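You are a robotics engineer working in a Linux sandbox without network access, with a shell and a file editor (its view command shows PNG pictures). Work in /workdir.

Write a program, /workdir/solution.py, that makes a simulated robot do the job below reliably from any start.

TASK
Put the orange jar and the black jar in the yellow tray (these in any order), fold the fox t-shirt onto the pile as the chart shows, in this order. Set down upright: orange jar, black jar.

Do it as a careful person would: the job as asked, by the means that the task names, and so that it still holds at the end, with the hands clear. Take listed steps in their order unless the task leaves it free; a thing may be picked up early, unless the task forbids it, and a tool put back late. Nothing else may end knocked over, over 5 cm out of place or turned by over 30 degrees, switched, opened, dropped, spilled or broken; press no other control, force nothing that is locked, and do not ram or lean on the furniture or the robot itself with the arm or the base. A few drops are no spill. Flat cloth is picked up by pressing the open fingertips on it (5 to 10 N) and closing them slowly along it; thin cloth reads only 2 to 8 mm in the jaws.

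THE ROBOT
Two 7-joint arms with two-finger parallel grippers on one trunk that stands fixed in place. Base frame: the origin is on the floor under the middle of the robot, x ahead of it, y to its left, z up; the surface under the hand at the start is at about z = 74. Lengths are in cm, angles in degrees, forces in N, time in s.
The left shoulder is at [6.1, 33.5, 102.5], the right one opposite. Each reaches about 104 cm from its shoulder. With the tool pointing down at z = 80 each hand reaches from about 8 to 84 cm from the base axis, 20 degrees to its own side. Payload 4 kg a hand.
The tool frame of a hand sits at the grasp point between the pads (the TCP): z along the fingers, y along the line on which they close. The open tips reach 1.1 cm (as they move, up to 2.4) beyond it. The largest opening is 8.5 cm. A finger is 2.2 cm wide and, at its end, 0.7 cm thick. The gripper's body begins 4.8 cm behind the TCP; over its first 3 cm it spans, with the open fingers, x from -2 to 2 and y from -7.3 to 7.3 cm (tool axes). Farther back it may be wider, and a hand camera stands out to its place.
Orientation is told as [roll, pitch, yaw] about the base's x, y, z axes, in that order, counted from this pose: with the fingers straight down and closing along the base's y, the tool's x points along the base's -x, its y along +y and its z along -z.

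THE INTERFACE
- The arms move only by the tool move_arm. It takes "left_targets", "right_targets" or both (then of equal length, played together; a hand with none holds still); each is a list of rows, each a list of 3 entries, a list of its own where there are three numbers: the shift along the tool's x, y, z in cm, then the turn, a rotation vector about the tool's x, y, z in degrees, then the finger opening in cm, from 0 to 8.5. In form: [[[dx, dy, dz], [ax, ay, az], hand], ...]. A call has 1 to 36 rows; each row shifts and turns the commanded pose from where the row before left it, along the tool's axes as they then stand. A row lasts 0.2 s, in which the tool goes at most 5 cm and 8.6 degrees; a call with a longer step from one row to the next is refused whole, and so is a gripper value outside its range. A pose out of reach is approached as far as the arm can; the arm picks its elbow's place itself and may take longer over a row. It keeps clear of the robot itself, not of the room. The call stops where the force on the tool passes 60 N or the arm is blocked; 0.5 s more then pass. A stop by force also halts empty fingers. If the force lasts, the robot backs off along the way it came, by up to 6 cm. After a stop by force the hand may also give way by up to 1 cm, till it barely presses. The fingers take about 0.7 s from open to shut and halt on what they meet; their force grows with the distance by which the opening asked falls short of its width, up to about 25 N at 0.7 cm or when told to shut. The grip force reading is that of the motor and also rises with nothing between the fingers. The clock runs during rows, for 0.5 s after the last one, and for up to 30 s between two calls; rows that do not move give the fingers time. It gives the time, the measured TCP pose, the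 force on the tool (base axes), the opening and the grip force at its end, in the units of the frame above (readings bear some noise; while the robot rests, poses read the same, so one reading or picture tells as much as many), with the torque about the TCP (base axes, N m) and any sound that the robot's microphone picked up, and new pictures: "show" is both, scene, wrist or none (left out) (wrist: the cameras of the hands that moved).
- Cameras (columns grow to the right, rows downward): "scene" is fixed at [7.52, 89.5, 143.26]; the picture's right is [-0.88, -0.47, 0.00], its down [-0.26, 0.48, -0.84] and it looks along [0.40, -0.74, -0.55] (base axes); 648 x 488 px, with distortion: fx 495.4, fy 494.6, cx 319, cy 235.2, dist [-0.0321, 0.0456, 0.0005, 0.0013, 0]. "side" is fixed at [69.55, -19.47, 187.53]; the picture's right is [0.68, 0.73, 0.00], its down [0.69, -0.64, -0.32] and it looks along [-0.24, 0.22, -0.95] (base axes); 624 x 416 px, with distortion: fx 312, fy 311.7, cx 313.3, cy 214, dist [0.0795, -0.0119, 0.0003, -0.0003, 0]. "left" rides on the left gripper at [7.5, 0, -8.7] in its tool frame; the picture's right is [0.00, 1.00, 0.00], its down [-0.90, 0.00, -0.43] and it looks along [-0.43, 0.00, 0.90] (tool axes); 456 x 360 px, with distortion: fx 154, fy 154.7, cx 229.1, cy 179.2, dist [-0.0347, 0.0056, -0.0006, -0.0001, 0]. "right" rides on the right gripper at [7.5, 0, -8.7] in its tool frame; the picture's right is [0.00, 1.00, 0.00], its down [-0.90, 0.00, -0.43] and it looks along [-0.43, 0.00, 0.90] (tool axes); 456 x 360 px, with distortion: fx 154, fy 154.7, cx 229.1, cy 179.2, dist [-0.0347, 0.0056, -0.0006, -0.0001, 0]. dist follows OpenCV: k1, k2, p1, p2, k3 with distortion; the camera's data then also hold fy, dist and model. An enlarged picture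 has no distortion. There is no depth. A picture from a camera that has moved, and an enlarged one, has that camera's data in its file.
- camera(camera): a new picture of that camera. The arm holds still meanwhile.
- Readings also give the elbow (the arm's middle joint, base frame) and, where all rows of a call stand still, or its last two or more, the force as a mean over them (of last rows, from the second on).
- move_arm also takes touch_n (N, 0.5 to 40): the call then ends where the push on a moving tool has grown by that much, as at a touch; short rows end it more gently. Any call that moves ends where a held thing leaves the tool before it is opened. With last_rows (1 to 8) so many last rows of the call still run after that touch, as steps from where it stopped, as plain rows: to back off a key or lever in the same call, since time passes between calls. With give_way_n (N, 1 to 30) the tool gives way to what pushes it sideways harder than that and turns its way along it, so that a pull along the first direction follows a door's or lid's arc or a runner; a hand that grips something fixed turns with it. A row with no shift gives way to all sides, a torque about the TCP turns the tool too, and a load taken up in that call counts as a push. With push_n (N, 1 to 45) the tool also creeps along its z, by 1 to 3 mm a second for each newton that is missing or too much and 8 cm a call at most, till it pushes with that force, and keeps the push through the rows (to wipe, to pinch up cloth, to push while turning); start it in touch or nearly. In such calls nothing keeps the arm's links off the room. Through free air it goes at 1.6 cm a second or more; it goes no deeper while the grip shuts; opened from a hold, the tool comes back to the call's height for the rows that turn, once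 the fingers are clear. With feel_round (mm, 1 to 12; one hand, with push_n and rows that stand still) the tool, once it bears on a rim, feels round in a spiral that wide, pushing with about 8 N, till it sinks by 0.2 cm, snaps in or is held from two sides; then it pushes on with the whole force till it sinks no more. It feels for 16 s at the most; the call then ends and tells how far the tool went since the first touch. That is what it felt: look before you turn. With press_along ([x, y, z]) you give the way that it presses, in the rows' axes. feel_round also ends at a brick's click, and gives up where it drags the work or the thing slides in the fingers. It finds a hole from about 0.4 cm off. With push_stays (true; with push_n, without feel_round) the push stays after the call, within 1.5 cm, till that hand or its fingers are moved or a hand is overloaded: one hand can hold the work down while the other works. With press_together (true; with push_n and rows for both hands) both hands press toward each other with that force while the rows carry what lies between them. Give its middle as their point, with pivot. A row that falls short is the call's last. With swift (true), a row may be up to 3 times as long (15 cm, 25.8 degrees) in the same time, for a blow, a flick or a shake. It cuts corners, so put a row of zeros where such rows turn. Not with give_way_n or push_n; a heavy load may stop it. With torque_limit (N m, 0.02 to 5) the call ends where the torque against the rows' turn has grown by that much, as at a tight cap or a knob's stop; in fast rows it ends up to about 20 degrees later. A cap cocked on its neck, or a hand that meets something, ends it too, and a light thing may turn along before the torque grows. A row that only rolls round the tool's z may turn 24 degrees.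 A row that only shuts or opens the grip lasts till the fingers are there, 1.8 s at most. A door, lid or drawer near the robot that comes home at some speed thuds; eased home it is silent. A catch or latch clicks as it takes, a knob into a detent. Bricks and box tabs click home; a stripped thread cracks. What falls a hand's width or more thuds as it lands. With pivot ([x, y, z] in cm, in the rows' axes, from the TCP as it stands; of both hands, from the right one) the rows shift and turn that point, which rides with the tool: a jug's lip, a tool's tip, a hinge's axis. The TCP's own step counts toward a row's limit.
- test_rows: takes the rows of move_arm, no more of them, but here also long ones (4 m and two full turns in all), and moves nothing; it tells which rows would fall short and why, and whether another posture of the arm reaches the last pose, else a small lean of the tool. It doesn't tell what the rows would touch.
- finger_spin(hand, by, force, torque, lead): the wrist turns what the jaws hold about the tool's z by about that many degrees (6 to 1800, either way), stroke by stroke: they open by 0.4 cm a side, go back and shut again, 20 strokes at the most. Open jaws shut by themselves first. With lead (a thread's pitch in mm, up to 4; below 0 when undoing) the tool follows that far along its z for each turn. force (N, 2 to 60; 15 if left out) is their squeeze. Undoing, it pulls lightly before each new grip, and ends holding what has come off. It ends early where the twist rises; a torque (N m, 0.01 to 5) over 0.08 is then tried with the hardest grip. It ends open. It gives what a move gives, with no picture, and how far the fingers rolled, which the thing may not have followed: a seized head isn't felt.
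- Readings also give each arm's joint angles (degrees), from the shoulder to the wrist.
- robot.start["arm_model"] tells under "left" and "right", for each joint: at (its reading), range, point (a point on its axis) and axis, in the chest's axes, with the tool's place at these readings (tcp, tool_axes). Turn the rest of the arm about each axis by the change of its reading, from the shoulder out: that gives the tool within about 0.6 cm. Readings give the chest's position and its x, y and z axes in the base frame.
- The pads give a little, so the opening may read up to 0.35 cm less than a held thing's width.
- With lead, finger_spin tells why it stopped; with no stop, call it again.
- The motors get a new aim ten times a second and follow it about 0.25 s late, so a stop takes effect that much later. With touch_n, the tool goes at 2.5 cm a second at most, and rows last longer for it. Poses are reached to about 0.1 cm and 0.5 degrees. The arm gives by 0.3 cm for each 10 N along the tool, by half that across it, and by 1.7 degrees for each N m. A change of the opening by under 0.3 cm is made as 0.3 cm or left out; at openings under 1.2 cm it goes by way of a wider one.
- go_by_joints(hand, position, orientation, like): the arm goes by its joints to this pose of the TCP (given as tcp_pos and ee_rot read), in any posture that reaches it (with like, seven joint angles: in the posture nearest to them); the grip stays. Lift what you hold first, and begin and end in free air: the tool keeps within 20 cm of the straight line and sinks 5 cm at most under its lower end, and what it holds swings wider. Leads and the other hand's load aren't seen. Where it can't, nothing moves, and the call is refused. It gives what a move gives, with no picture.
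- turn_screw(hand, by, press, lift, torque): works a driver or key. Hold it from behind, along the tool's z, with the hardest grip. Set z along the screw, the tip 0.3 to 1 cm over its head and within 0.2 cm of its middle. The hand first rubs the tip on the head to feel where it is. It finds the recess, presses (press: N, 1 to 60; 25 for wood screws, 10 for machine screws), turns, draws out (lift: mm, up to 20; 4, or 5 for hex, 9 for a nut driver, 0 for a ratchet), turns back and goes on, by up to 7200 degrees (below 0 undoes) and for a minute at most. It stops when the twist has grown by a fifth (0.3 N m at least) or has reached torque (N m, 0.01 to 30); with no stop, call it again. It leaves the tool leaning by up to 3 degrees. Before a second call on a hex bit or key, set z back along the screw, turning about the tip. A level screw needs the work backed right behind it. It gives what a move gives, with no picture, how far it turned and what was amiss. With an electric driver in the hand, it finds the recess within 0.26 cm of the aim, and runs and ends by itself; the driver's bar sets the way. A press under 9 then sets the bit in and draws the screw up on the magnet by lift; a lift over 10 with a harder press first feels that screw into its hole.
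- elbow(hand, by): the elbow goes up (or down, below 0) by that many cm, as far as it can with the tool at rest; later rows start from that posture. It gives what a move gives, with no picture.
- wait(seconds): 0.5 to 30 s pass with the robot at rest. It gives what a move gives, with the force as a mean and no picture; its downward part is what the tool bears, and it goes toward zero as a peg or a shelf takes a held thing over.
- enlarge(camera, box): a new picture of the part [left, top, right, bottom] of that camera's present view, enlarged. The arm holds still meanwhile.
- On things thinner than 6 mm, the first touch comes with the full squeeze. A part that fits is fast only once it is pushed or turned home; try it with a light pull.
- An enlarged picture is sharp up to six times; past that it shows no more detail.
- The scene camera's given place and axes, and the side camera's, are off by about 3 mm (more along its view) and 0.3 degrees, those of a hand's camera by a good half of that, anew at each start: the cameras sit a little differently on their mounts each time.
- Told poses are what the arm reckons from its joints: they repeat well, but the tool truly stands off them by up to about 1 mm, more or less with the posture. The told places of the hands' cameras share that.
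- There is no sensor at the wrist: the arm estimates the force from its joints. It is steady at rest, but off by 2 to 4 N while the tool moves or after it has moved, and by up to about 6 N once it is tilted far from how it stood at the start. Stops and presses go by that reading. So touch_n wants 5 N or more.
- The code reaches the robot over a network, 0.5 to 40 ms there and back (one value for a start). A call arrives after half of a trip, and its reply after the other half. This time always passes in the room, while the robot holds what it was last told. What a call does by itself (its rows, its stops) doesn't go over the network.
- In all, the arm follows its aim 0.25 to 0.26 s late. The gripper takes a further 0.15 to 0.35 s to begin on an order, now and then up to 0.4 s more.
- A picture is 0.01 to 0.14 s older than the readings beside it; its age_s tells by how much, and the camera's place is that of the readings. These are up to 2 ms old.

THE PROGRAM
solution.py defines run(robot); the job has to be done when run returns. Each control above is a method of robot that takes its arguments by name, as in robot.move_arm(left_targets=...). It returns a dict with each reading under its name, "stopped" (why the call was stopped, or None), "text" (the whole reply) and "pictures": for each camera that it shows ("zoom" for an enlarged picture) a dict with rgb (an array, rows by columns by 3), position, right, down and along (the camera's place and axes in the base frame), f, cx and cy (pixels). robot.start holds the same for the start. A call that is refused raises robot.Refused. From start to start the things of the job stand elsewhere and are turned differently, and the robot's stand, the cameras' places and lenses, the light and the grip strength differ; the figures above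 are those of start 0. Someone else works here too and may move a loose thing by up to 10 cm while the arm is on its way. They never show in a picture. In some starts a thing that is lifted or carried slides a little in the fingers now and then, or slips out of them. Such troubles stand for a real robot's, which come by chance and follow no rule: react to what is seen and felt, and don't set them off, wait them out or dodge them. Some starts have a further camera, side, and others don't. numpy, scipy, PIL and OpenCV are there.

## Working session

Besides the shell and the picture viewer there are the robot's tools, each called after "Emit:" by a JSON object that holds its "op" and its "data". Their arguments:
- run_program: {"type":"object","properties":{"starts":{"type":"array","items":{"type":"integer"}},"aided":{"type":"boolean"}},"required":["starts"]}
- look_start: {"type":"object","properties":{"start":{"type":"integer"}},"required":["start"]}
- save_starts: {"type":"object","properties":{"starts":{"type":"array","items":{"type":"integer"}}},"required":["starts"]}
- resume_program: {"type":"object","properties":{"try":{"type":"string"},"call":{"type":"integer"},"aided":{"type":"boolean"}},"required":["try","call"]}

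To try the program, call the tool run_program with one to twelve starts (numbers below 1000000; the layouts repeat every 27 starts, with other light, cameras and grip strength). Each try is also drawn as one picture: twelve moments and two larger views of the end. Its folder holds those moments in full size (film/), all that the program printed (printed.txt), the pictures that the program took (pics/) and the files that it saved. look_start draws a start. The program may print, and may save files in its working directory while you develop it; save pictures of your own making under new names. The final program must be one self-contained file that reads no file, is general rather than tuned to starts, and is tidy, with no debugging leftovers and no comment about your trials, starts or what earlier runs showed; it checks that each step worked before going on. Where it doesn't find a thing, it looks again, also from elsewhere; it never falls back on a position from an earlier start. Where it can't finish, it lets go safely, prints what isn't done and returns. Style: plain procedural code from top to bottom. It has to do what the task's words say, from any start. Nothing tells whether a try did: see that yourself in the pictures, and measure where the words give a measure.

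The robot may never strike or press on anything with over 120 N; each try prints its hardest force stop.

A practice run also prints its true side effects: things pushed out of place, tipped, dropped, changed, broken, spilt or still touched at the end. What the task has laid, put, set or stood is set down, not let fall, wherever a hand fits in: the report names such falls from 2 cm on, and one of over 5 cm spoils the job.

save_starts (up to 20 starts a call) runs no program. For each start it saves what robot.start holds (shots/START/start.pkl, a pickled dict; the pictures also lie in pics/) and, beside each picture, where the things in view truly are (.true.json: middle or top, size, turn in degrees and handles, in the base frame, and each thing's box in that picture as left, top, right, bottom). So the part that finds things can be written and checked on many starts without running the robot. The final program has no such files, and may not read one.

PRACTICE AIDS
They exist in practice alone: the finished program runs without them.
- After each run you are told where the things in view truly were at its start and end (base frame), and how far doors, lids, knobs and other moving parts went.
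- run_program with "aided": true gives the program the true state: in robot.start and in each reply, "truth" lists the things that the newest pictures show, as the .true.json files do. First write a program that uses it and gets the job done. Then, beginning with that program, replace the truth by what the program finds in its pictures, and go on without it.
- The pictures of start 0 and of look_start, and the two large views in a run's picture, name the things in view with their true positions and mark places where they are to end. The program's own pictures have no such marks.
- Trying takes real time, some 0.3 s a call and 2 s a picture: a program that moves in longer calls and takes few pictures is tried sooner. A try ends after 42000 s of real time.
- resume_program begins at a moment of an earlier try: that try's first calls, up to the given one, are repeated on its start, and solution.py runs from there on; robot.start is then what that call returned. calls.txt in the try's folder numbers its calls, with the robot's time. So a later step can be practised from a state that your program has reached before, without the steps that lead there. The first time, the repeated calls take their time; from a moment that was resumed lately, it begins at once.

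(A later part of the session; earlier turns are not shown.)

```bash
cd /workdir && cp -r src tmp/src_023 && cat dev/e15.py && wc -l src/*.py solution.py && ls runs | tail -15
```

```text
def setV(k):
    e=[0,0.5,0.5][k%3]
    V.update(give=[0.6,0.8][k//6],hline=8.0,sline=8.2,hend=-0.9,toe=12,tslide=2.2,tbite=[1.3,1.7,1.7][k%3],topen=[4,4.6,4.6][k%3],ttilt=[6,6,0][k%3],
             path=[(14,25),(14,20-e),(8.5,18.5-e),(-1+e,10.5),(-6.2+e,5),(-8.0+e,2.2)],spat=[None,[(-8,0),(-11,-2),(-11,2),(-14,2),(-14,-2)]][k%2],
             pats=[(4,-1.5),(4,1.5),(0.5,1.5),(0.5,-1.5),(-3,-1.5),(-3,1.5),(-8,2.5),(-8,-2.5)])
_run=run
def run(robot):
    setV(START()//27%12); state['reading']=robot.start; log(V)
    try: _run(robot)
    except Exception as e:
        import traceback; log(traceback.format_exc()); print('EXC',e)
   258 src/a_motion.py
   167 src/b_pictures.py
   220 src/c_room.py
   238 src/d_jars.py
   276 src/e_cloth.py
   107 src/f_spread.py
    99 src/g_fold.py
   120 src/h_pile.py
    36 src/i_run.py
  1579 solution.py
  3100 total
021_start2277
021_start2288
021_start2294
022_start2299
022_start2331
022_start2369
022_start2402
022_start2403
022_start2431
022_start2480
022_start2503
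022_start2525
022_start2548
022_start2571
022_start2594
```

```bash
cd /workdir && cat src/a_motion.py src/b_pictures.py src/c_room.py
```

```text
import itertools

import cv2
import numpy as np
from scipy import ndimage, optimize
from scipy.spatial.transform import Rotation

HANDS = ("left", "right")
TABLE = 74.0
SHOULDER = {"left": np.array([6.1, 33.5, 102.5]), "right": np.array([6.1, -33.5, 102.5])}
UPPER_ARM, FOREARM, HAND_LENGTH = 42.1, 31.4, 31.0

state = {}


class Unfinished(Exception):
    """A step of the job could not be done."""


class Untidy(Unfinished):
    """The shirt has come out of shape and has to be spread anew."""


# ---------------------------------------------------------------- geometry

def unit(degrees):
    return np.array([np.cos(np.radians(degrees)), np.sin(np.radians(degrees))])


def bearing(vector):
    return float(np.degrees(np.arctan2(vector[1], vector[0])))


def wrap(degrees, period=360.0):
    return (degrees + period / 2) % period - period / 2


def norm(vector):
    return float(np.linalg.norm(vector))


def at(xy, height):
    """The point over xy at a height above the table."""
    return np.array([xy[0], xy[1], TABLE + height])


def to_world(frame, local):
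    """A frame is (x, y, angle) on the table; local points are (along, to the left)."""
    return np.asarray(frame[:2]) + np.asarray(local, float) @ np.array([unit(frame[2]), unit(frame[2] + 90)])


def to_local(frame, points):
    return (np.asarray(points, float)[..., :2] - frame[:2]) @ np.array([unit(frame[2]), unit(frame[2] + 90)]).T


# ---------------------------------------------------------------- arms
# A pose is [x, y, z, heading, lean x, lean y, opening]. The heading is the side on which
# the hand's camera sits; the lean tilts the fingers from straight down, in degrees.

def tool_axes(pose):
    x = unit(pose[3])
    upright = np.array([[x[0], x[1], 0], [x[1], -x[0], 0], [0, 0, -1]])
    return cv2.Rodrigues(np.radians([pose[5], -pose[4], 0]))[0] @ upright


def outward(hand, point):
    return bearing(np.asarray(point)[:2] - SHOULDER[hand][:2])


def wrist_of(pose):
    return pose[:3] - HAND_LENGTH * tool_axes(pose)[:, 2]


def strain(hand, pose):
    """Above zero where the arm would be too stretched or its wrist too bent."""
    line = wrist_of(pose) - SHOULDER[hand]
    span = norm(line)
    slope = np.arcsin(line[2] / span)
    slope -= np.arccos(np.clip((span ** 2 + FOREARM ** 2 - UPPER_ARM ** 2) / (2 * span * FOREARM), -1, 1))
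    forearm = np.append(unit(bearing(line)) * np.cos(slope), np.sin(slope))
    bend = np.degrees(np.arccos(np.clip(forearm @ tool_axes(pose)[:, 2], -1, 1)))
    return max(span - 71.5, (bend - 112) / 3)


def make_pose(hand, point, heading, opening, lean=(0, 0)):
    """A pose at the point, leaning outward as much as the arm needs to get there."""
    for extra in range(0, 100, 2):
        pose = np.array([*point, heading, *(np.asarray(lean) + extra * unit(outward(hand, point))), opening], float)
        if strain(hand, pose) <= 0:
            break
    centre = outward(hand, wrist_of(pose))
    pose[3] = centre + wrap(heading - centre)
    return pose


def measured_pose(hand):
    reading = state["reading"]
    axes = Rotation.from_euler("xyz", reading[hand + "_ee_rot"], degrees=True).as_matrix() * [-1, 1, -1]
    lean = unit(bearing(axes[:, 2])) * np.degrees(np.arccos(np.clip(-axes[2, 2], -1, 1)))
    heading = bearing(Rotation.from_rotvec([-lean[1], lean[0], 0], degrees=True).apply(axes[:, 0]))
    pose = np.array([*reading[hand + "_tcp_pos"], heading, *lean, state["opening"][hand]])
    roll = reading[hand + "_joint angles"][6] * (1 if hand == "right" else -1)
    centre = outward(hand, wrist_of(pose)) + roll
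    pose[3] = centre + wrap(heading - centre)
    return pose


def pose_of(hand):
    return state["aim"][hand].copy()


def width_of(hand):
    return state["reading"][hand + "_width"]


def changed(pose, shift=(0, 0, 0), opening=None):
    pose = pose.copy()
    pose[:3] += shift
    if opening is not None:
        pose[6] = opening
    return pose


def move(ways, pace=4.8, **options):
    """Takes each hand through its poses, at most pace cm a row; the hands keep in step."""
    ways = {hand: np.atleast_2d(way) for hand, way in ways.items()}
    legs = max(len(way) for way in ways.values())
    paces = np.broadcast_to(pace, legs)
    if paces.max() > 5:
        options["swift"] = True
    track = {hand: [pose_of(hand)] for hand in ways}
    for leg in range(legs):
        ends = {hand: way[min(leg, len(way) - 1)] for hand, way in ways.items()}
        count = 1
        for hand, end in ends.items():
            gap = end - track[hand][-1]
            turn = np.hypot(gap[3], norm(gap[4:6])) + 0.4 * min(abs(gap[3]), norm(gap[4:6]))
            roll = abs(gap[3] - outward(hand, wrist_of(end)) + outward(hand, wrist_of(track[hand][-1])))
            count = max(count, int(np.ceil(max(norm(gap[:3]) / paces[leg], turn / (12 if paces[leg] > 5 else 8.4), roll / 10.5))))
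        for hand, end in ends.items():
            track[hand] += [changed(pose, opening=end[6]) for pose in np.linspace(track[hand][-1], end, count + 1)[1:]]
    rows = {hand: [] for hand in ways}
    for hand, poses in track.items():
        axes = [tool_axes(pose) for pose in poses]
        for i in range(len(poses) - 1):
            shift = axes[i].T @ (poses[i + 1][:3] - poses[i][:3])
            turn = Rotation.from_matrix(axes[i].T @ axes[i + 1]).as_rotvec(degrees=True)
            rows[hand].append([shift.tolist(), turn.tolist(), float(poses[i + 1][6])])
    for first in range(0, len(rows[hand]), 36):
        targets = {hand + "_targets": part[first:first + 36] for hand, part in rows.items()}
        state["reading"] = state["robot"].move_arm(**targets, **options)
        if state["reading"]["stopped"]:
            break
    arrived = not state["reading"]["stopped"]
    for hand in ways:
        end = track[hand][-1]
        state["opening"][hand] = end[6]
        actual = measured_pose(hand)
        miss = norm(actual[:3] - end[:3]) + 0.1 * norm(actual[3:6] - end[3:6])
        slack = 1.0 if end[2] < TABLE + 3.2 else 0.22
        state["aim"][hand] = end if miss < slack and not state["reading"]["stopped"] else actual
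        arrived = arrived and miss < 1.5
    log_move(ways, track)  #DBG
    return arrived


def swivel_of(hand):
    """How far the elbow has swung sideways about the line from the shoulder to the wrist."""
    line = wrist_of(measured_pose(hand)) - SHOULDER[hand]
    side = np.append(unit(bearing(line) + 90), 0)
    elbow = np.asarray(state["reading"][hand + "_elbow"]) - SHOULDER[hand]
    return abs(bearing([elbow @ np.cross(line / norm(line), side), elbow @ side]))


def go_upright(hand, pose):
    """Takes a hand to a pose in free air, in the posture with the elbow up and ahead."""
    side = 1 if hand == "right" else -1
    ahead = outward(hand, wrist_of(pose))
    angles = Rotation.from_matrix(tool_axes(pose) * [-1, 1, -1]).as_euler("xyz", degrees=True)
    try:
        state["reading"] = state["robot"].go_by_joints(
            hand=hand, position=pose[:3].tolist(), orientation=angles.tolist(),
            like=[side * ahead, 25, 0, 75, 0, 85, side * float(wrap(pose[3] - ahead))])
        state["aim"][hand] = measured_pose(hand)
    except state["robot"].Refused:
        move({hand: pose})
    log("  go_upright", hand, state["reading"][hand + "_joint angles"])  #DBG


def raise_elbow(hand):
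    if swivel_of(hand) > 17:
        try:
            state["reading"] = state["robot"].elbow(hand=hand, by=20)
        except state["robot"].Refused:
            return
        if norm(measured_pose(hand)[:3] - pose_of(hand)[:3]) > 0.22:
            state["aim"][hand] = measured_pose(hand)
        log("  elbow", hand, state["reading"][hand + "_joint angles"])  #DBG


def best_order(ways):
    """The gap that the arms keep on their ways, and whether they should move together or in turn for it."""
    tracks = [np.vstack([pose_of(hand), ways[hand]]) for hand in HANDS]
    tracks = [np.pad(track, [(0, max(map(len, tracks)) - len(track)), (0, 0)], "edge") for track in tracks]
    tracks = [np.vstack([np.linspace(*leg, 6) for leg in zip(track, track[1:])]) for track in tracks]
    left, right = ([arm_balls(hand, pose) for pose in track] for hand, track in zip(HANDS, tracks))
    gaps = np.minimum([[gap_between(one, other) for other in right] for one in left], 5)
    return max((gaps.diagonal().min() + 0.5, [HANDS]), (min(*gaps[:, 0], *gaps[-1]), [["left"], ["right"]]),
               (min(*gaps[0], *gaps[:, -1]), [["right"], ["left"]]), key=lambda choice: choice[0])


def travel(ways):
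    """Moves empty hands through free air with their elbows up; if they would meet, one makes way or waits."""
    for hand in ways:
        if abs(state["reading"][hand + "_joint angles"][2]) > 60 and pose_of(hand)[2] > TABLE + 20:
            go_upright(hand, pose_of(hand))
        raise_elbow(hand)
    turns = [list(ways)]
    if len(ways) == 2:
        choices = [(*best_order(ways), ways)]
        for hand in HANDS:
            sidestep = changed(pose_of(hand), (0, 0.36 * SHOULDER[hand][1], 0))
            if choices[0][0] < 3.5 and awkwardness(hand, sidestep) < 1:
                detour = {**ways, hand: np.vstack([sidestep, ways[hand]])}
                choices.append((*best_order(detour), detour))
        _, turns, ways = max(choices, key=lambda choice: choice[0])
        if choices[0][0] < 4 or len(turns) > 1: log("  turns", [round(c[0], 1) for c in choices], turns)  #DBG
    arrived = all([move({hand: ways[hand] for hand in hands}, pace=9) for hands in turns])
    for hand in ways:
        raise_elbow(hand)
    return arrived


def other_than(hand):
    return HANDS[1 - HANDS.index(hand)]


def tip_height(pose):
    """How far the lowest fingertip corner lies under the TCP."""
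    reach = 2.4 - 5.7 * (1 - np.sqrt(1 - ((pose[6] / 2 - 0.55) / 5.7) ** 2))
    x, y, z = tool_axes(pose)[2]
    return -z * reach + 1.1 * abs(x) + (pose[6] / 2 + 0.7) * abs(y)


def tips_at(pose, height):
    pose = pose.copy()
    pose[2] = TABLE + height + tip_height(pose)
    return pose


def begin(robot):
    state.clear()
    state.update(robot=robot, reading=robot.start)
    state["opening"] = {hand: min(8.5, robot.start[hand + "_width"]) for hand in HANDS}
    state["opening"] = {hand: w if robot.start[hand + "_grip_force"] < 5 else 0 for hand, w in state["opening"].items()}  #DBG
    state["aim"] = {hand: measured_pose(hand) for hand in HANDS}


# ---------------------------------------------------------------- pictures
# Pictures are redrawn as maps of a level plane: rows run along x, columns along y.

CELL = 0.2
MAP_ORIGIN = np.array([12.0, -105.0])
MAP_SHAPE = (500, 1000)
MAP_XY = np.stack(np.indices(MAP_SHAPE), -1).astype(np.float32) * CELL + MAP_ORIGIN.astype(np.float32)


def take_picture(camera, box=None):
    if box is None:
        reply = state["robot"].camera(camera=camera)
    else:
        reply = state["robot"].enlarge(camera=camera, box=[int(round(edge)) for edge in box])
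    log_truth(reply)  #DBG
    return reply["pictures"][camera if box is None else "zoom"]


def project(picture, points):
    """Pixel columns and rows of points in the base frame; far outside for those not in view."""
    axes = np.array([picture["right"], picture["down"], picture["along"]], np.float32)
    local = (np.asarray(points, np.float32) - np.asarray(picture["position"], np.float32)) @ axes.T
    depth = np.maximum(local[..., 2], 1e-3)
    x, y = np.clip(local[..., 0] / depth, -3, 3), np.clip(local[..., 1] / depth, -3, 3)
    if picture.get("dist") is not None:
        k1, k2, p1, p2, k3 = (float(k) for k in picture["dist"])
        r2 = x * x + y * y
        gain = np.where(r2 < 5, 1 + r2 * (k1 + r2 * (k2 + r2 * k3)), 1)
        x, y = x * gain + 2 * p1 * x * y + p2 * (r2 + 2 * x * x), y * gain + p1 * (r2 + 2 * y * y) + 2 * p2 * x * y
    return np.stack([picture["cx"] + picture["f"] * x, picture["cy"] + picture.get("fy", picture["f"]) * y], -1)


def to_map(picture, height, layer=None):
    """The picture, or a layer made from it, drawn onto the plane at that height above the table."""
    points = np.dstack([MAP_XY, np.full(MAP_SHAPE, TABLE + height, np.float32)])
    pixels = project(picture, points).astype(np.float32)
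    return cv2.remap(picture["rgb"] if layer is None else layer.astype(np.float32), pixels, None, cv2.INTER_LINEAR)


def aimed_picture(hand, centre, radius, height=0.0):
    """An enlarged picture of a patch of the table, from the part of the view that the fingers leave free."""
    whole = take_picture(hand)
    rows, columns = whole["rgb"].shape[:2]
    ring = project(whole, [at(np.asarray(centre)[:2] + radius * unit(angle), height) for angle in range(0, 360, 30)])
    free = free_rows(whole)
    low, high = np.maximum(ring.min(0), 0), np.minimum(ring.max(0), [columns, free])
    tall = np.clip(max(high[1] - low[1], (high[0] - low[0]) * rows / columns), rows / 6, free)
    half = np.array([tall * columns / rows, tall]) / 2
    middle = np.clip((low + high) / 2, half, [columns, free] - half)
    return take_picture(hand, [*(middle - half), *(middle + half)])


def free_rows(picture):
    """The rows of a hand's picture that lie above its fingers."""
    return int(picture["cy"] + 0.07 * picture["f"])


def colours(hand, picture):
    """Layers that tell how teal, orange, yellow, dark or table-like each pixel is: positive means yes."""
    rgb = cv2.GaussianBlur(picture["rgb"].astype(np.float32), (0, 0), 0.7)
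    seen = np.zeros(rgb.shape[:2], bool)
    seen[1:max(free_rows(picture), 2), 1:-1] = True
    seen[-1] = False
    samples = rgb[seen][::7]
    if hand not in state.setdefault("cast", {}):
        bright = samples[samples.min(1) >= np.median(samples.min(1))]
        state["cast"][hand] = np.median(bright / bright.mean(1, keepdims=True), 0)
    samples = samples / state["cast"][hand]
    plain = samples[(np.ptp(samples, axis=1) < 0.12 * samples.max(1)) & (samples.min(1) > 50)]
    rgb /= np.median(plain, 0) * state["cast"][hand] if len(plain) > 200 else 150 * state["cast"][hand]
    red, green, blue = rgb.transpose(2, 0, 1)
    top = rgb.max(2) + 0.08
    layers = {
        "teal": (np.minimum(green, 1.1 * blue) - red) / top - 0.18,
        "warm": (red - blue) / top - 0.42,
        "orange": np.minimum((red - blue) / top - 0.36, (red - green) / top - 0.26),
        "yellow": np.minimum((green - blue) / top - 0.28, 0.27 - (red - green) / top),
        "dark": np.log(0.8 / (top + 2 * np.maximum(red - blue, 0))),
        "table": np.minimum(rgb.min(2) - 0.5, 0.14 - np.ptp(rgb, axis=2) / top),
        "light": rgb.mean(2),
        "seen": np.ones_like(top),
    }
    return {"whole": layers, **{name: layer * seen for name, layer in layers.items()}}


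def look(hand, centre=None, radius=None, height=0.0):
    """A view: a new picture of a hand's camera with its colour layers."""
    picture = take_picture(hand) if centre is None else aimed_picture(hand, centre, radius, height)
    picture["hand"] = hand; save_pic(picture, sys._getframe(1).f_code.co_name)  #DBG
    return {**picture, **colours(hand, picture)}


def mask_of(view, colour, height=0.0):
    return to_map(view, height, view[colour]) > 0


def disc(radius):
    size = 2 * int(round(radius / CELL)) + 1
    return cv2.getStructuringElement(cv2.MORPH_ELLIPSE, (size, size))


def grown(mask, radius):
    """The mask widened by a radius in cm, or narrowed if that is negative."""
    return (cv2.dilate if radius > 0 else cv2.erode)(mask.astype(np.uint8), disc(abs(radius))) > 0


def blobs(mask, least):
    """The connected parts of a mask with at least that many square cm, the largest first."""
    _, labels, stats, _ = cv2.connectedComponentsWithStats(mask.astype(np.uint8))
    areas = stats[1:, cv2.CC_STAT_AREA] * CELL ** 2
    return [labels == i + 1 for i in np.argsort(-areas)[:8] if areas[i] >= least]


def area_of(mask):
    return np.count_nonzero(mask) * CELL ** 2


def outline_of(mask):
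    """The outer contour of a mask's largest part, anticlockwise seen from above."""
    contours, _ = cv2.findContours(mask.astype(np.uint8), cv2.RETR_EXTERNAL, cv2.CHAIN_APPROX_NONE)
    points = (max(contours, key=cv2.contourArea)[:, 0, ::-1] * CELL + MAP_ORIGIN).astype(np.float32)
    return points if cv2.contourArea(points, True) > 0 else points[::-1].copy()


def drawn(polygon):
    cells = np.round((np.asarray(polygon) - MAP_ORIGIN)[:, ::-1] / CELL * 16).astype(np.int32)
    return cv2.fillPoly(np.zeros(MAP_SHAPE, np.uint8), [cells], 1, shift=4) > 0


def distances_to(mask):
    """A map of the distance to a mask's border, negative inside it."""
    inside = mask.astype(np.uint8)
    return (cv2.distanceTransform(1 - inside, cv2.DIST_L2, 5) - cv2.distanceTransform(inside, cv2.DIST_L2, 5)) * CELL


def hull_of(points):
    return cv2.convexHull(np.ascontiguousarray(points, np.float32))[:, 0]


def evenly_round(polygon, count):
    closed = np.vstack([polygon, polygon[:1]])
    way = np.append(0, np.cumsum(np.linalg.norm(np.diff(closed, axis=0), axis=1)))
    return np.column_stack([np.interp(np.arange(count) * way[-1] / count, way, part) for part in closed.T])


def sample(layer, points):
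    cells = (np.asarray(points) - MAP_ORIGIN) / CELL
    return ndimage.map_coordinates(layer, [cells[..., 0], cells[..., 1]], order=1, mode="nearest")


def box_around(points):
    """The frame, length and width of the smallest rectangle around the points."""
    centre, size, angle = cv2.minAreaRect(np.ascontiguousarray(points, np.float32))
    return np.array([*centre, angle + (90 if size[1] > size[0] else 0)]), max(size), min(size)


def rectangle(frame, length, width):
    return to_world(frame, np.array([[1, 1], [-1, 1], [-1, -1], [1, -1]]) * [length / 2, width / 2])


def hidden_by(view, footprint, height):
    """The part of the table that a block on this footprint covers in a view."""
    eye = np.asarray(view["position"])
    top = eye[:2] + (footprint - eye[:2]) * (eye[2] - TABLE) / (eye[2] - TABLE - height)
    return drawn(hull_of(np.vstack([footprint, top])))


# ---------------------------------------------------------------- the things on the table

JAR_WIDTH, JAR_HEIGHT = 4.1, 5.3
TRAY_LENGTH, TRAY_WIDTH, TRAY_RIM, TRAY_FLOOR = 15.0, 9.5, 2.5, 0.4
PILE_LENGTH, PILE_WIDTH, PILE_HEIGHT = 22.9, 18.9, 4.2
CHART_WIDTH, CHART_DEPTH, CHART_HEIGHT = 42.0, 19.3, 26.5
PRINT_ON_PILE = (3.5, -0.55, -12.5)


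def on_table():
    return MAP_XY[..., 0] > state["edge"] + 0.4


def find_edge(views):
    """The x of the table's near edge."""
    edges = []
    for view in views:
        near = np.abs(MAP_XY[0, :, 1] - view["position"][1]) < 8
        table = mask_of(view, "table")[:200, near].mean(1)
        edges.append(MAP_XY[np.argmin(np.cumsum(table - 0.2)), 0, 0])
    return float(max(edges))


def find_wall(view):
    """The y of the wall beyond the pile, from the dark line along its foot; close by the pile if none shows."""
    rows = np.abs(MAP_XY[:, 0, 0] - state["edge"] - 42) < 22
    profile = ndimage.gaussian_filter1d(np.percentile(to_map(view, 0, view["light"])[rows], 65, axis=0), 2)
    beyond = state["pile"][1] - MAP_XY[0, :, 1]
    dips = (ndimage.grey_closing(profile, 25) - profile) * (beyond > 14) * (beyond < 50)
    return float(MAP_XY[0, np.argmax(dips), 1] + 0.5 if dips.max() > 0.03 else state["pile"][1] - 17)


def find_tray(view):
    for blob in blobs(grown(grown(mask_of(view, "yellow", TRAY_RIM) & on_table(), 0.6), -0.6), 35):
        frame, length, width = box_around(MAP_XY[blob])
        if abs(length - TRAY_LENGTH) < 2.5 and abs(width - TRAY_WIDTH) < 2.5:
            return frame
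    return None


def find_pile(view, height=PILE_HEIGHT):
    """The frame of the pile's top shirt, pointing to its collar, from the fox printed on it."""
    teal = mask_of(view, "teal", height)
    warm = mask_of(view, "warm", height) & on_table()
    for blob in blobs(grown(grown(warm, 0.8), -0.8), 25):
        fox = drawn(hull_of(MAP_XY[blob]))
        ring = grown(fox, 2.5) & ~grown(fox, 1)
        if area_of(fox) > 130 or teal[ring].mean() < 0.7 or not mask_of(view, "seen", height)[ring].all():
            continue
        points = MAP_XY[blobs(grown(fox, 1.0) & ~teal, 0)[0]].astype(float)
        centre = points.mean(0)
        axis = np.linalg.eigh(np.cov(points.T))[1][:, 1]
        band = np.array([[along, side] for along in (10.5, 11.5) for side in range(-6, 7)])
        ahead, behind = (sample(teal.astype(np.float32), to_world([*centre, bearing(way)], band)).mean()
                         for way in (axis, -axis))
        angle = bearing(axis if ahead - behind + 0.5 * axis[0] > 0 else -axis) + PRINT_ON_PILE[2]
        return np.array([*to_world([*centre, angle], PRINT_ON_PILE[:2]), angle])
    return None


def pile_cover(view):
    return hidden_by(view, rectangle(state["pile"], PILE_LENGTH + 2.6, PILE_WIDTH + 3.4), PILE_HEIGHT)


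def find_chart(view, taken):
    """The frame at the middle of the chart's foot, pointing to its back, from its lowest line of print."""
    light = view["light"]
    paper = cv2.morphologyEx(light, cv2.MORPH_CLOSE, np.ones((7, 7), np.uint8))
    marks = to_map(view, 0, (paper - light) / (paper + 0.05) * (paper > 0.6)) > 0.17
    marks &= (MAP_XY[..., 0] > state["edge"] + 35) & ~taken & grown(mask_of(view, "seen"), -1.5)
    clusters = blobs(grown(marks, 3), 500)
    if not clusters:
        return None
    points = MAP_XY[clusters[0] & marks]
    hull = hull_of(points)
    sides = np.roll(hull, -1, 0) - hull
    front = np.argmin(sides[:, 1] + 0.5 * np.abs(sides[:, 0]))
    frame = np.array([*hull[front], bearing(sides[front]) + 90])
    local = to_local(frame, points)
    row = local[local[:, 0] < 3, 1]
    if abs(np.ptp(row) - CHART_WIDTH) > 16:
        return None
    return np.array([*to_world(frame, [-0.5, row.max() - CHART_WIDTH / 2]), frame[2]])


def clearance(points, radii=0.0):
    """How far balls at these points stay from the pile, the tray with the jars, the chart and the wall."""
    points = np.asarray(points, float)
    height = points[..., 2] - TABLE

    def from_block(local, length, width, top):
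        gaps = np.stack([np.abs(local[..., 0]) - length / 2, np.abs(local[..., 1]) - width / 2, height - top])
        return np.linalg.norm(np.maximum(gaps, 0), axis=0) + np.minimum(gaps.max(0), 0)

    pile = from_block(to_local(state["pile"], points), PILE_LENGTH + 2, PILE_WIDTH + 2, PILE_HEIGHT)
    tray = from_block(to_local(state["tray"], points), TRAY_LENGTH, TRAY_WIDTH, JAR_HEIGHT + TRAY_FLOOR)
    local = to_local(state["chart"], points)
    chart = from_block(local - [CHART_DEPTH / 2, 0], CHART_DEPTH, CHART_WIDTH, CHART_HEIGHT)
    chart = np.maximum(chart, 0.4 * height - 0.92 * local[..., 0])
    return np.min([pile, tray, chart, points[..., 1] - state.get("wall", -np.inf)], 0) - radii


def hand_balls(pose):
    """Balls that cover a hand, its camera and its wrist."""
    half = pose[6] / 2
    balls = [[0, 0, -10, 4.5], [0, 0, -17, 4.8], [0, 0, -24, 4.8], [0, 0, -31, 6], [7.5, 0, -10, 3], [-5, 0, -10.5, 2.8]]
    for side in (-1, 1):
        balls += [[0, side * (half + 0.3), 1.4, 1.2], [0, side * (half + 1.5), -2.5, 1.8],
                  [0, side * 5.2, -6.3, 2.2], [6, side * 3, -16, 2.5]]
    balls = np.array(balls)
    return pose[:3] + balls[:, :3] @ tool_axes(pose).T, balls[:, 3]


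def arm_balls(hand, pose):
    """Balls that cover a whole arm, with its elbow up."""
    line = wrist_of(pose) - SHOULDER[hand]
    span = norm(line)
    ahead = min(UPPER_ARM, (span ** 2 + UPPER_ARM ** 2 - FOREARM ** 2) / (2 * span))
    up = np.cross(line / span, np.append(unit(bearing(line) + 90), 0))
    elbow = SHOULDER[hand] + ahead * line / span + np.sqrt(UPPER_ARM ** 2 - ahead ** 2) * up
    links = np.vstack([np.linspace(SHOULDER[hand], elbow, 7), np.linspace(elbow, wrist_of(pose), 6)[1:-1]])
    centres, radii = hand_balls(pose)
    return np.vstack([centres, links]), np.append(radii, np.full(len(links), 5.5))


def gap_between(one, other):
    return float((np.linalg.norm(one[0][:, None] - other[0], axis=2) - one[1][:, None] - other[1]).min())


def awkwardness(hand, pose):
    """A cost for a pose: near things, near the end of the wrist's roll, cramped or out of reach."""
    roll = abs(pose[3] - outward(hand, wrist_of(pose)))
    room = clearance(*hand_balls(pose)).min()
    cramp = 29 - norm((wrist_of(pose) - SHOULDER[hand])[:2])
    return 3 * max(0, 2 - room) ** 2 + max(0, roll - 145) ** 2 / 60 + max(0, cramp) ** 2 / 4 + 10 * max(0, strain(hand, pose))


def overhead(hand, centre, distance, heading=0.0, lean=(0, 0)):
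    """The pose from which a hand's camera looks at a place, leaning outward as much as the arm needs."""
    for extra in range(0, 60, 2):
        pose = np.array([0, 0, 0, heading, *(lean + extra * unit(outward(hand, centre))), 8.5])
        pose[:3] = at(centre, 0) - tool_axes(pose) @ [7.5 - 0.05 * distance, 0, distance - 8.7]
        if strain(hand, pose) <= 0 and ("chart" not in state or clearance(*hand_balls(pose)).min() > 3):
            break
    return pose


def aside(hand, centre):
    """A pose in which a hand leaves room for the other one's work at a place."""
    side = np.sign(SHOULDER[hand][1])
    point = at([50, side * max(18, side * centre[1] + 34)], 28)
    return make_pose(hand, point, np.clip(pose_of(hand)[3], -70, 70), pose_of(hand)[6])


def look_down(hand, centre, distance, radius=None, heading=0.0, lean=(0, 0)):
    travel({hand: overhead(hand, centre, distance, heading, lean), other_than(hand): aside(other_than(hand), centre)})
    return look(hand) if radius is None else look(hand, centre, radius)


def survey_front():
    """Finds the table's edge, the tray and the pile."""
    for hand in HANDS:
        go_upright(hand, make_pose(hand, at([48, 0.6 * SHOULDER[hand][1]], 37), 90, 8.5))
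    for lean in (12, 34, -12, 24, 0):
        travel({"left": make_pose("left", at([46, 20 + lean / 3], 40), 90, 8.5, (0, lean)),
                "right": make_pose("right", at([46, -22 - lean / 3], 40), 90, 8.5, (0, -lean))})
        views = [look(hand) for hand in HANDS]
        state.setdefault("edge", find_edge(views))
        for name, find in (("tray", find_tray), ("pile", find_pile)):
            frames = [frame for frame in map(find, views) if frame is not None]
            if frames:
                state.setdefault(name, frames[0])
        if "tray" in state and "pile" in state:
            return
    raise Unfinished("the tray or the pile was not found")


def look_at_pile():
    """Renews the pile's place from close above."""
    for distance in (44, 54):
        pile = find_pile(look_down("right", state["pile"][:2] + [3, 0], distance, 0.55 * distance, heading=90))
        log("PILE", pile)  #DBG
        if pile is not None and norm(pile[:2] - state["pile"][:2]) < 15:
            state["pile"] = pile
            return


def chart_cover(view):
    foot = rectangle([*to_world(state["chart"], [CHART_DEPTH / 2, 0]), state["chart"][2]], CHART_DEPTH, CHART_WIDTH)
    top = to_world(state["chart"], [[13, CHART_WIDTH / 2], [13, -CHART_WIDTH / 2]])
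    eye = np.asarray(view["position"])
    top = eye[:2] + (top - eye[:2]) * (eye[2] - TABLE) / max(eye[2] - TABLE - CHART_HEIGHT, 5)
    return drawn(hull_of(np.vstack([foot, top])))


def survey_back():
    """Finds the chart and the crumpled shirt."""
    between = (state["tray"][1] + state["pile"][1]) / 2
    for ahead, across in ((52, -18), (58, -10), (48, -26)):
        centre = np.array([state["edge"] + ahead, between + across])
        travel({"left": aside("left", centre), "right": overhead("right", centre, 57, 0, (20, 0))})
        view = look("right", centre + [8, -across], 38)
        tray = hidden_by(view, rectangle(state["tray"], TRAY_LENGTH, TRAY_WIDTH), JAR_HEIGHT)
        cloth = np.any([drawn(outline_of(blob)) for blob in blobs(mask_of(view, "teal"), 1)] + [tray], 0)
        chart = find_chart(view, grown(cloth, 2))
        if chart is None:
            continue
        state["chart"] = chart
        view = look("right")
        heaps = blobs(mask_of(view, "teal") & ~pile_cover(view) & ~chart_cover(view), 120)
        if heaps:
            far = MAP_XY[heaps[0]].mean(0).astype(float)
            state["shirt"] = far + 0.1 * (view["position"][:2] - far)
            state["wall"] = find_wall(view)
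            log("WALL", state["wall"])  #DBG
            log("SURVEY", *[x for k in ("edge", "tray", "pile", "chart", "shirt") for x in (k, state[k])])  #DBG
            return
    raise Unfinished("the chart or the shirt was not found")
```

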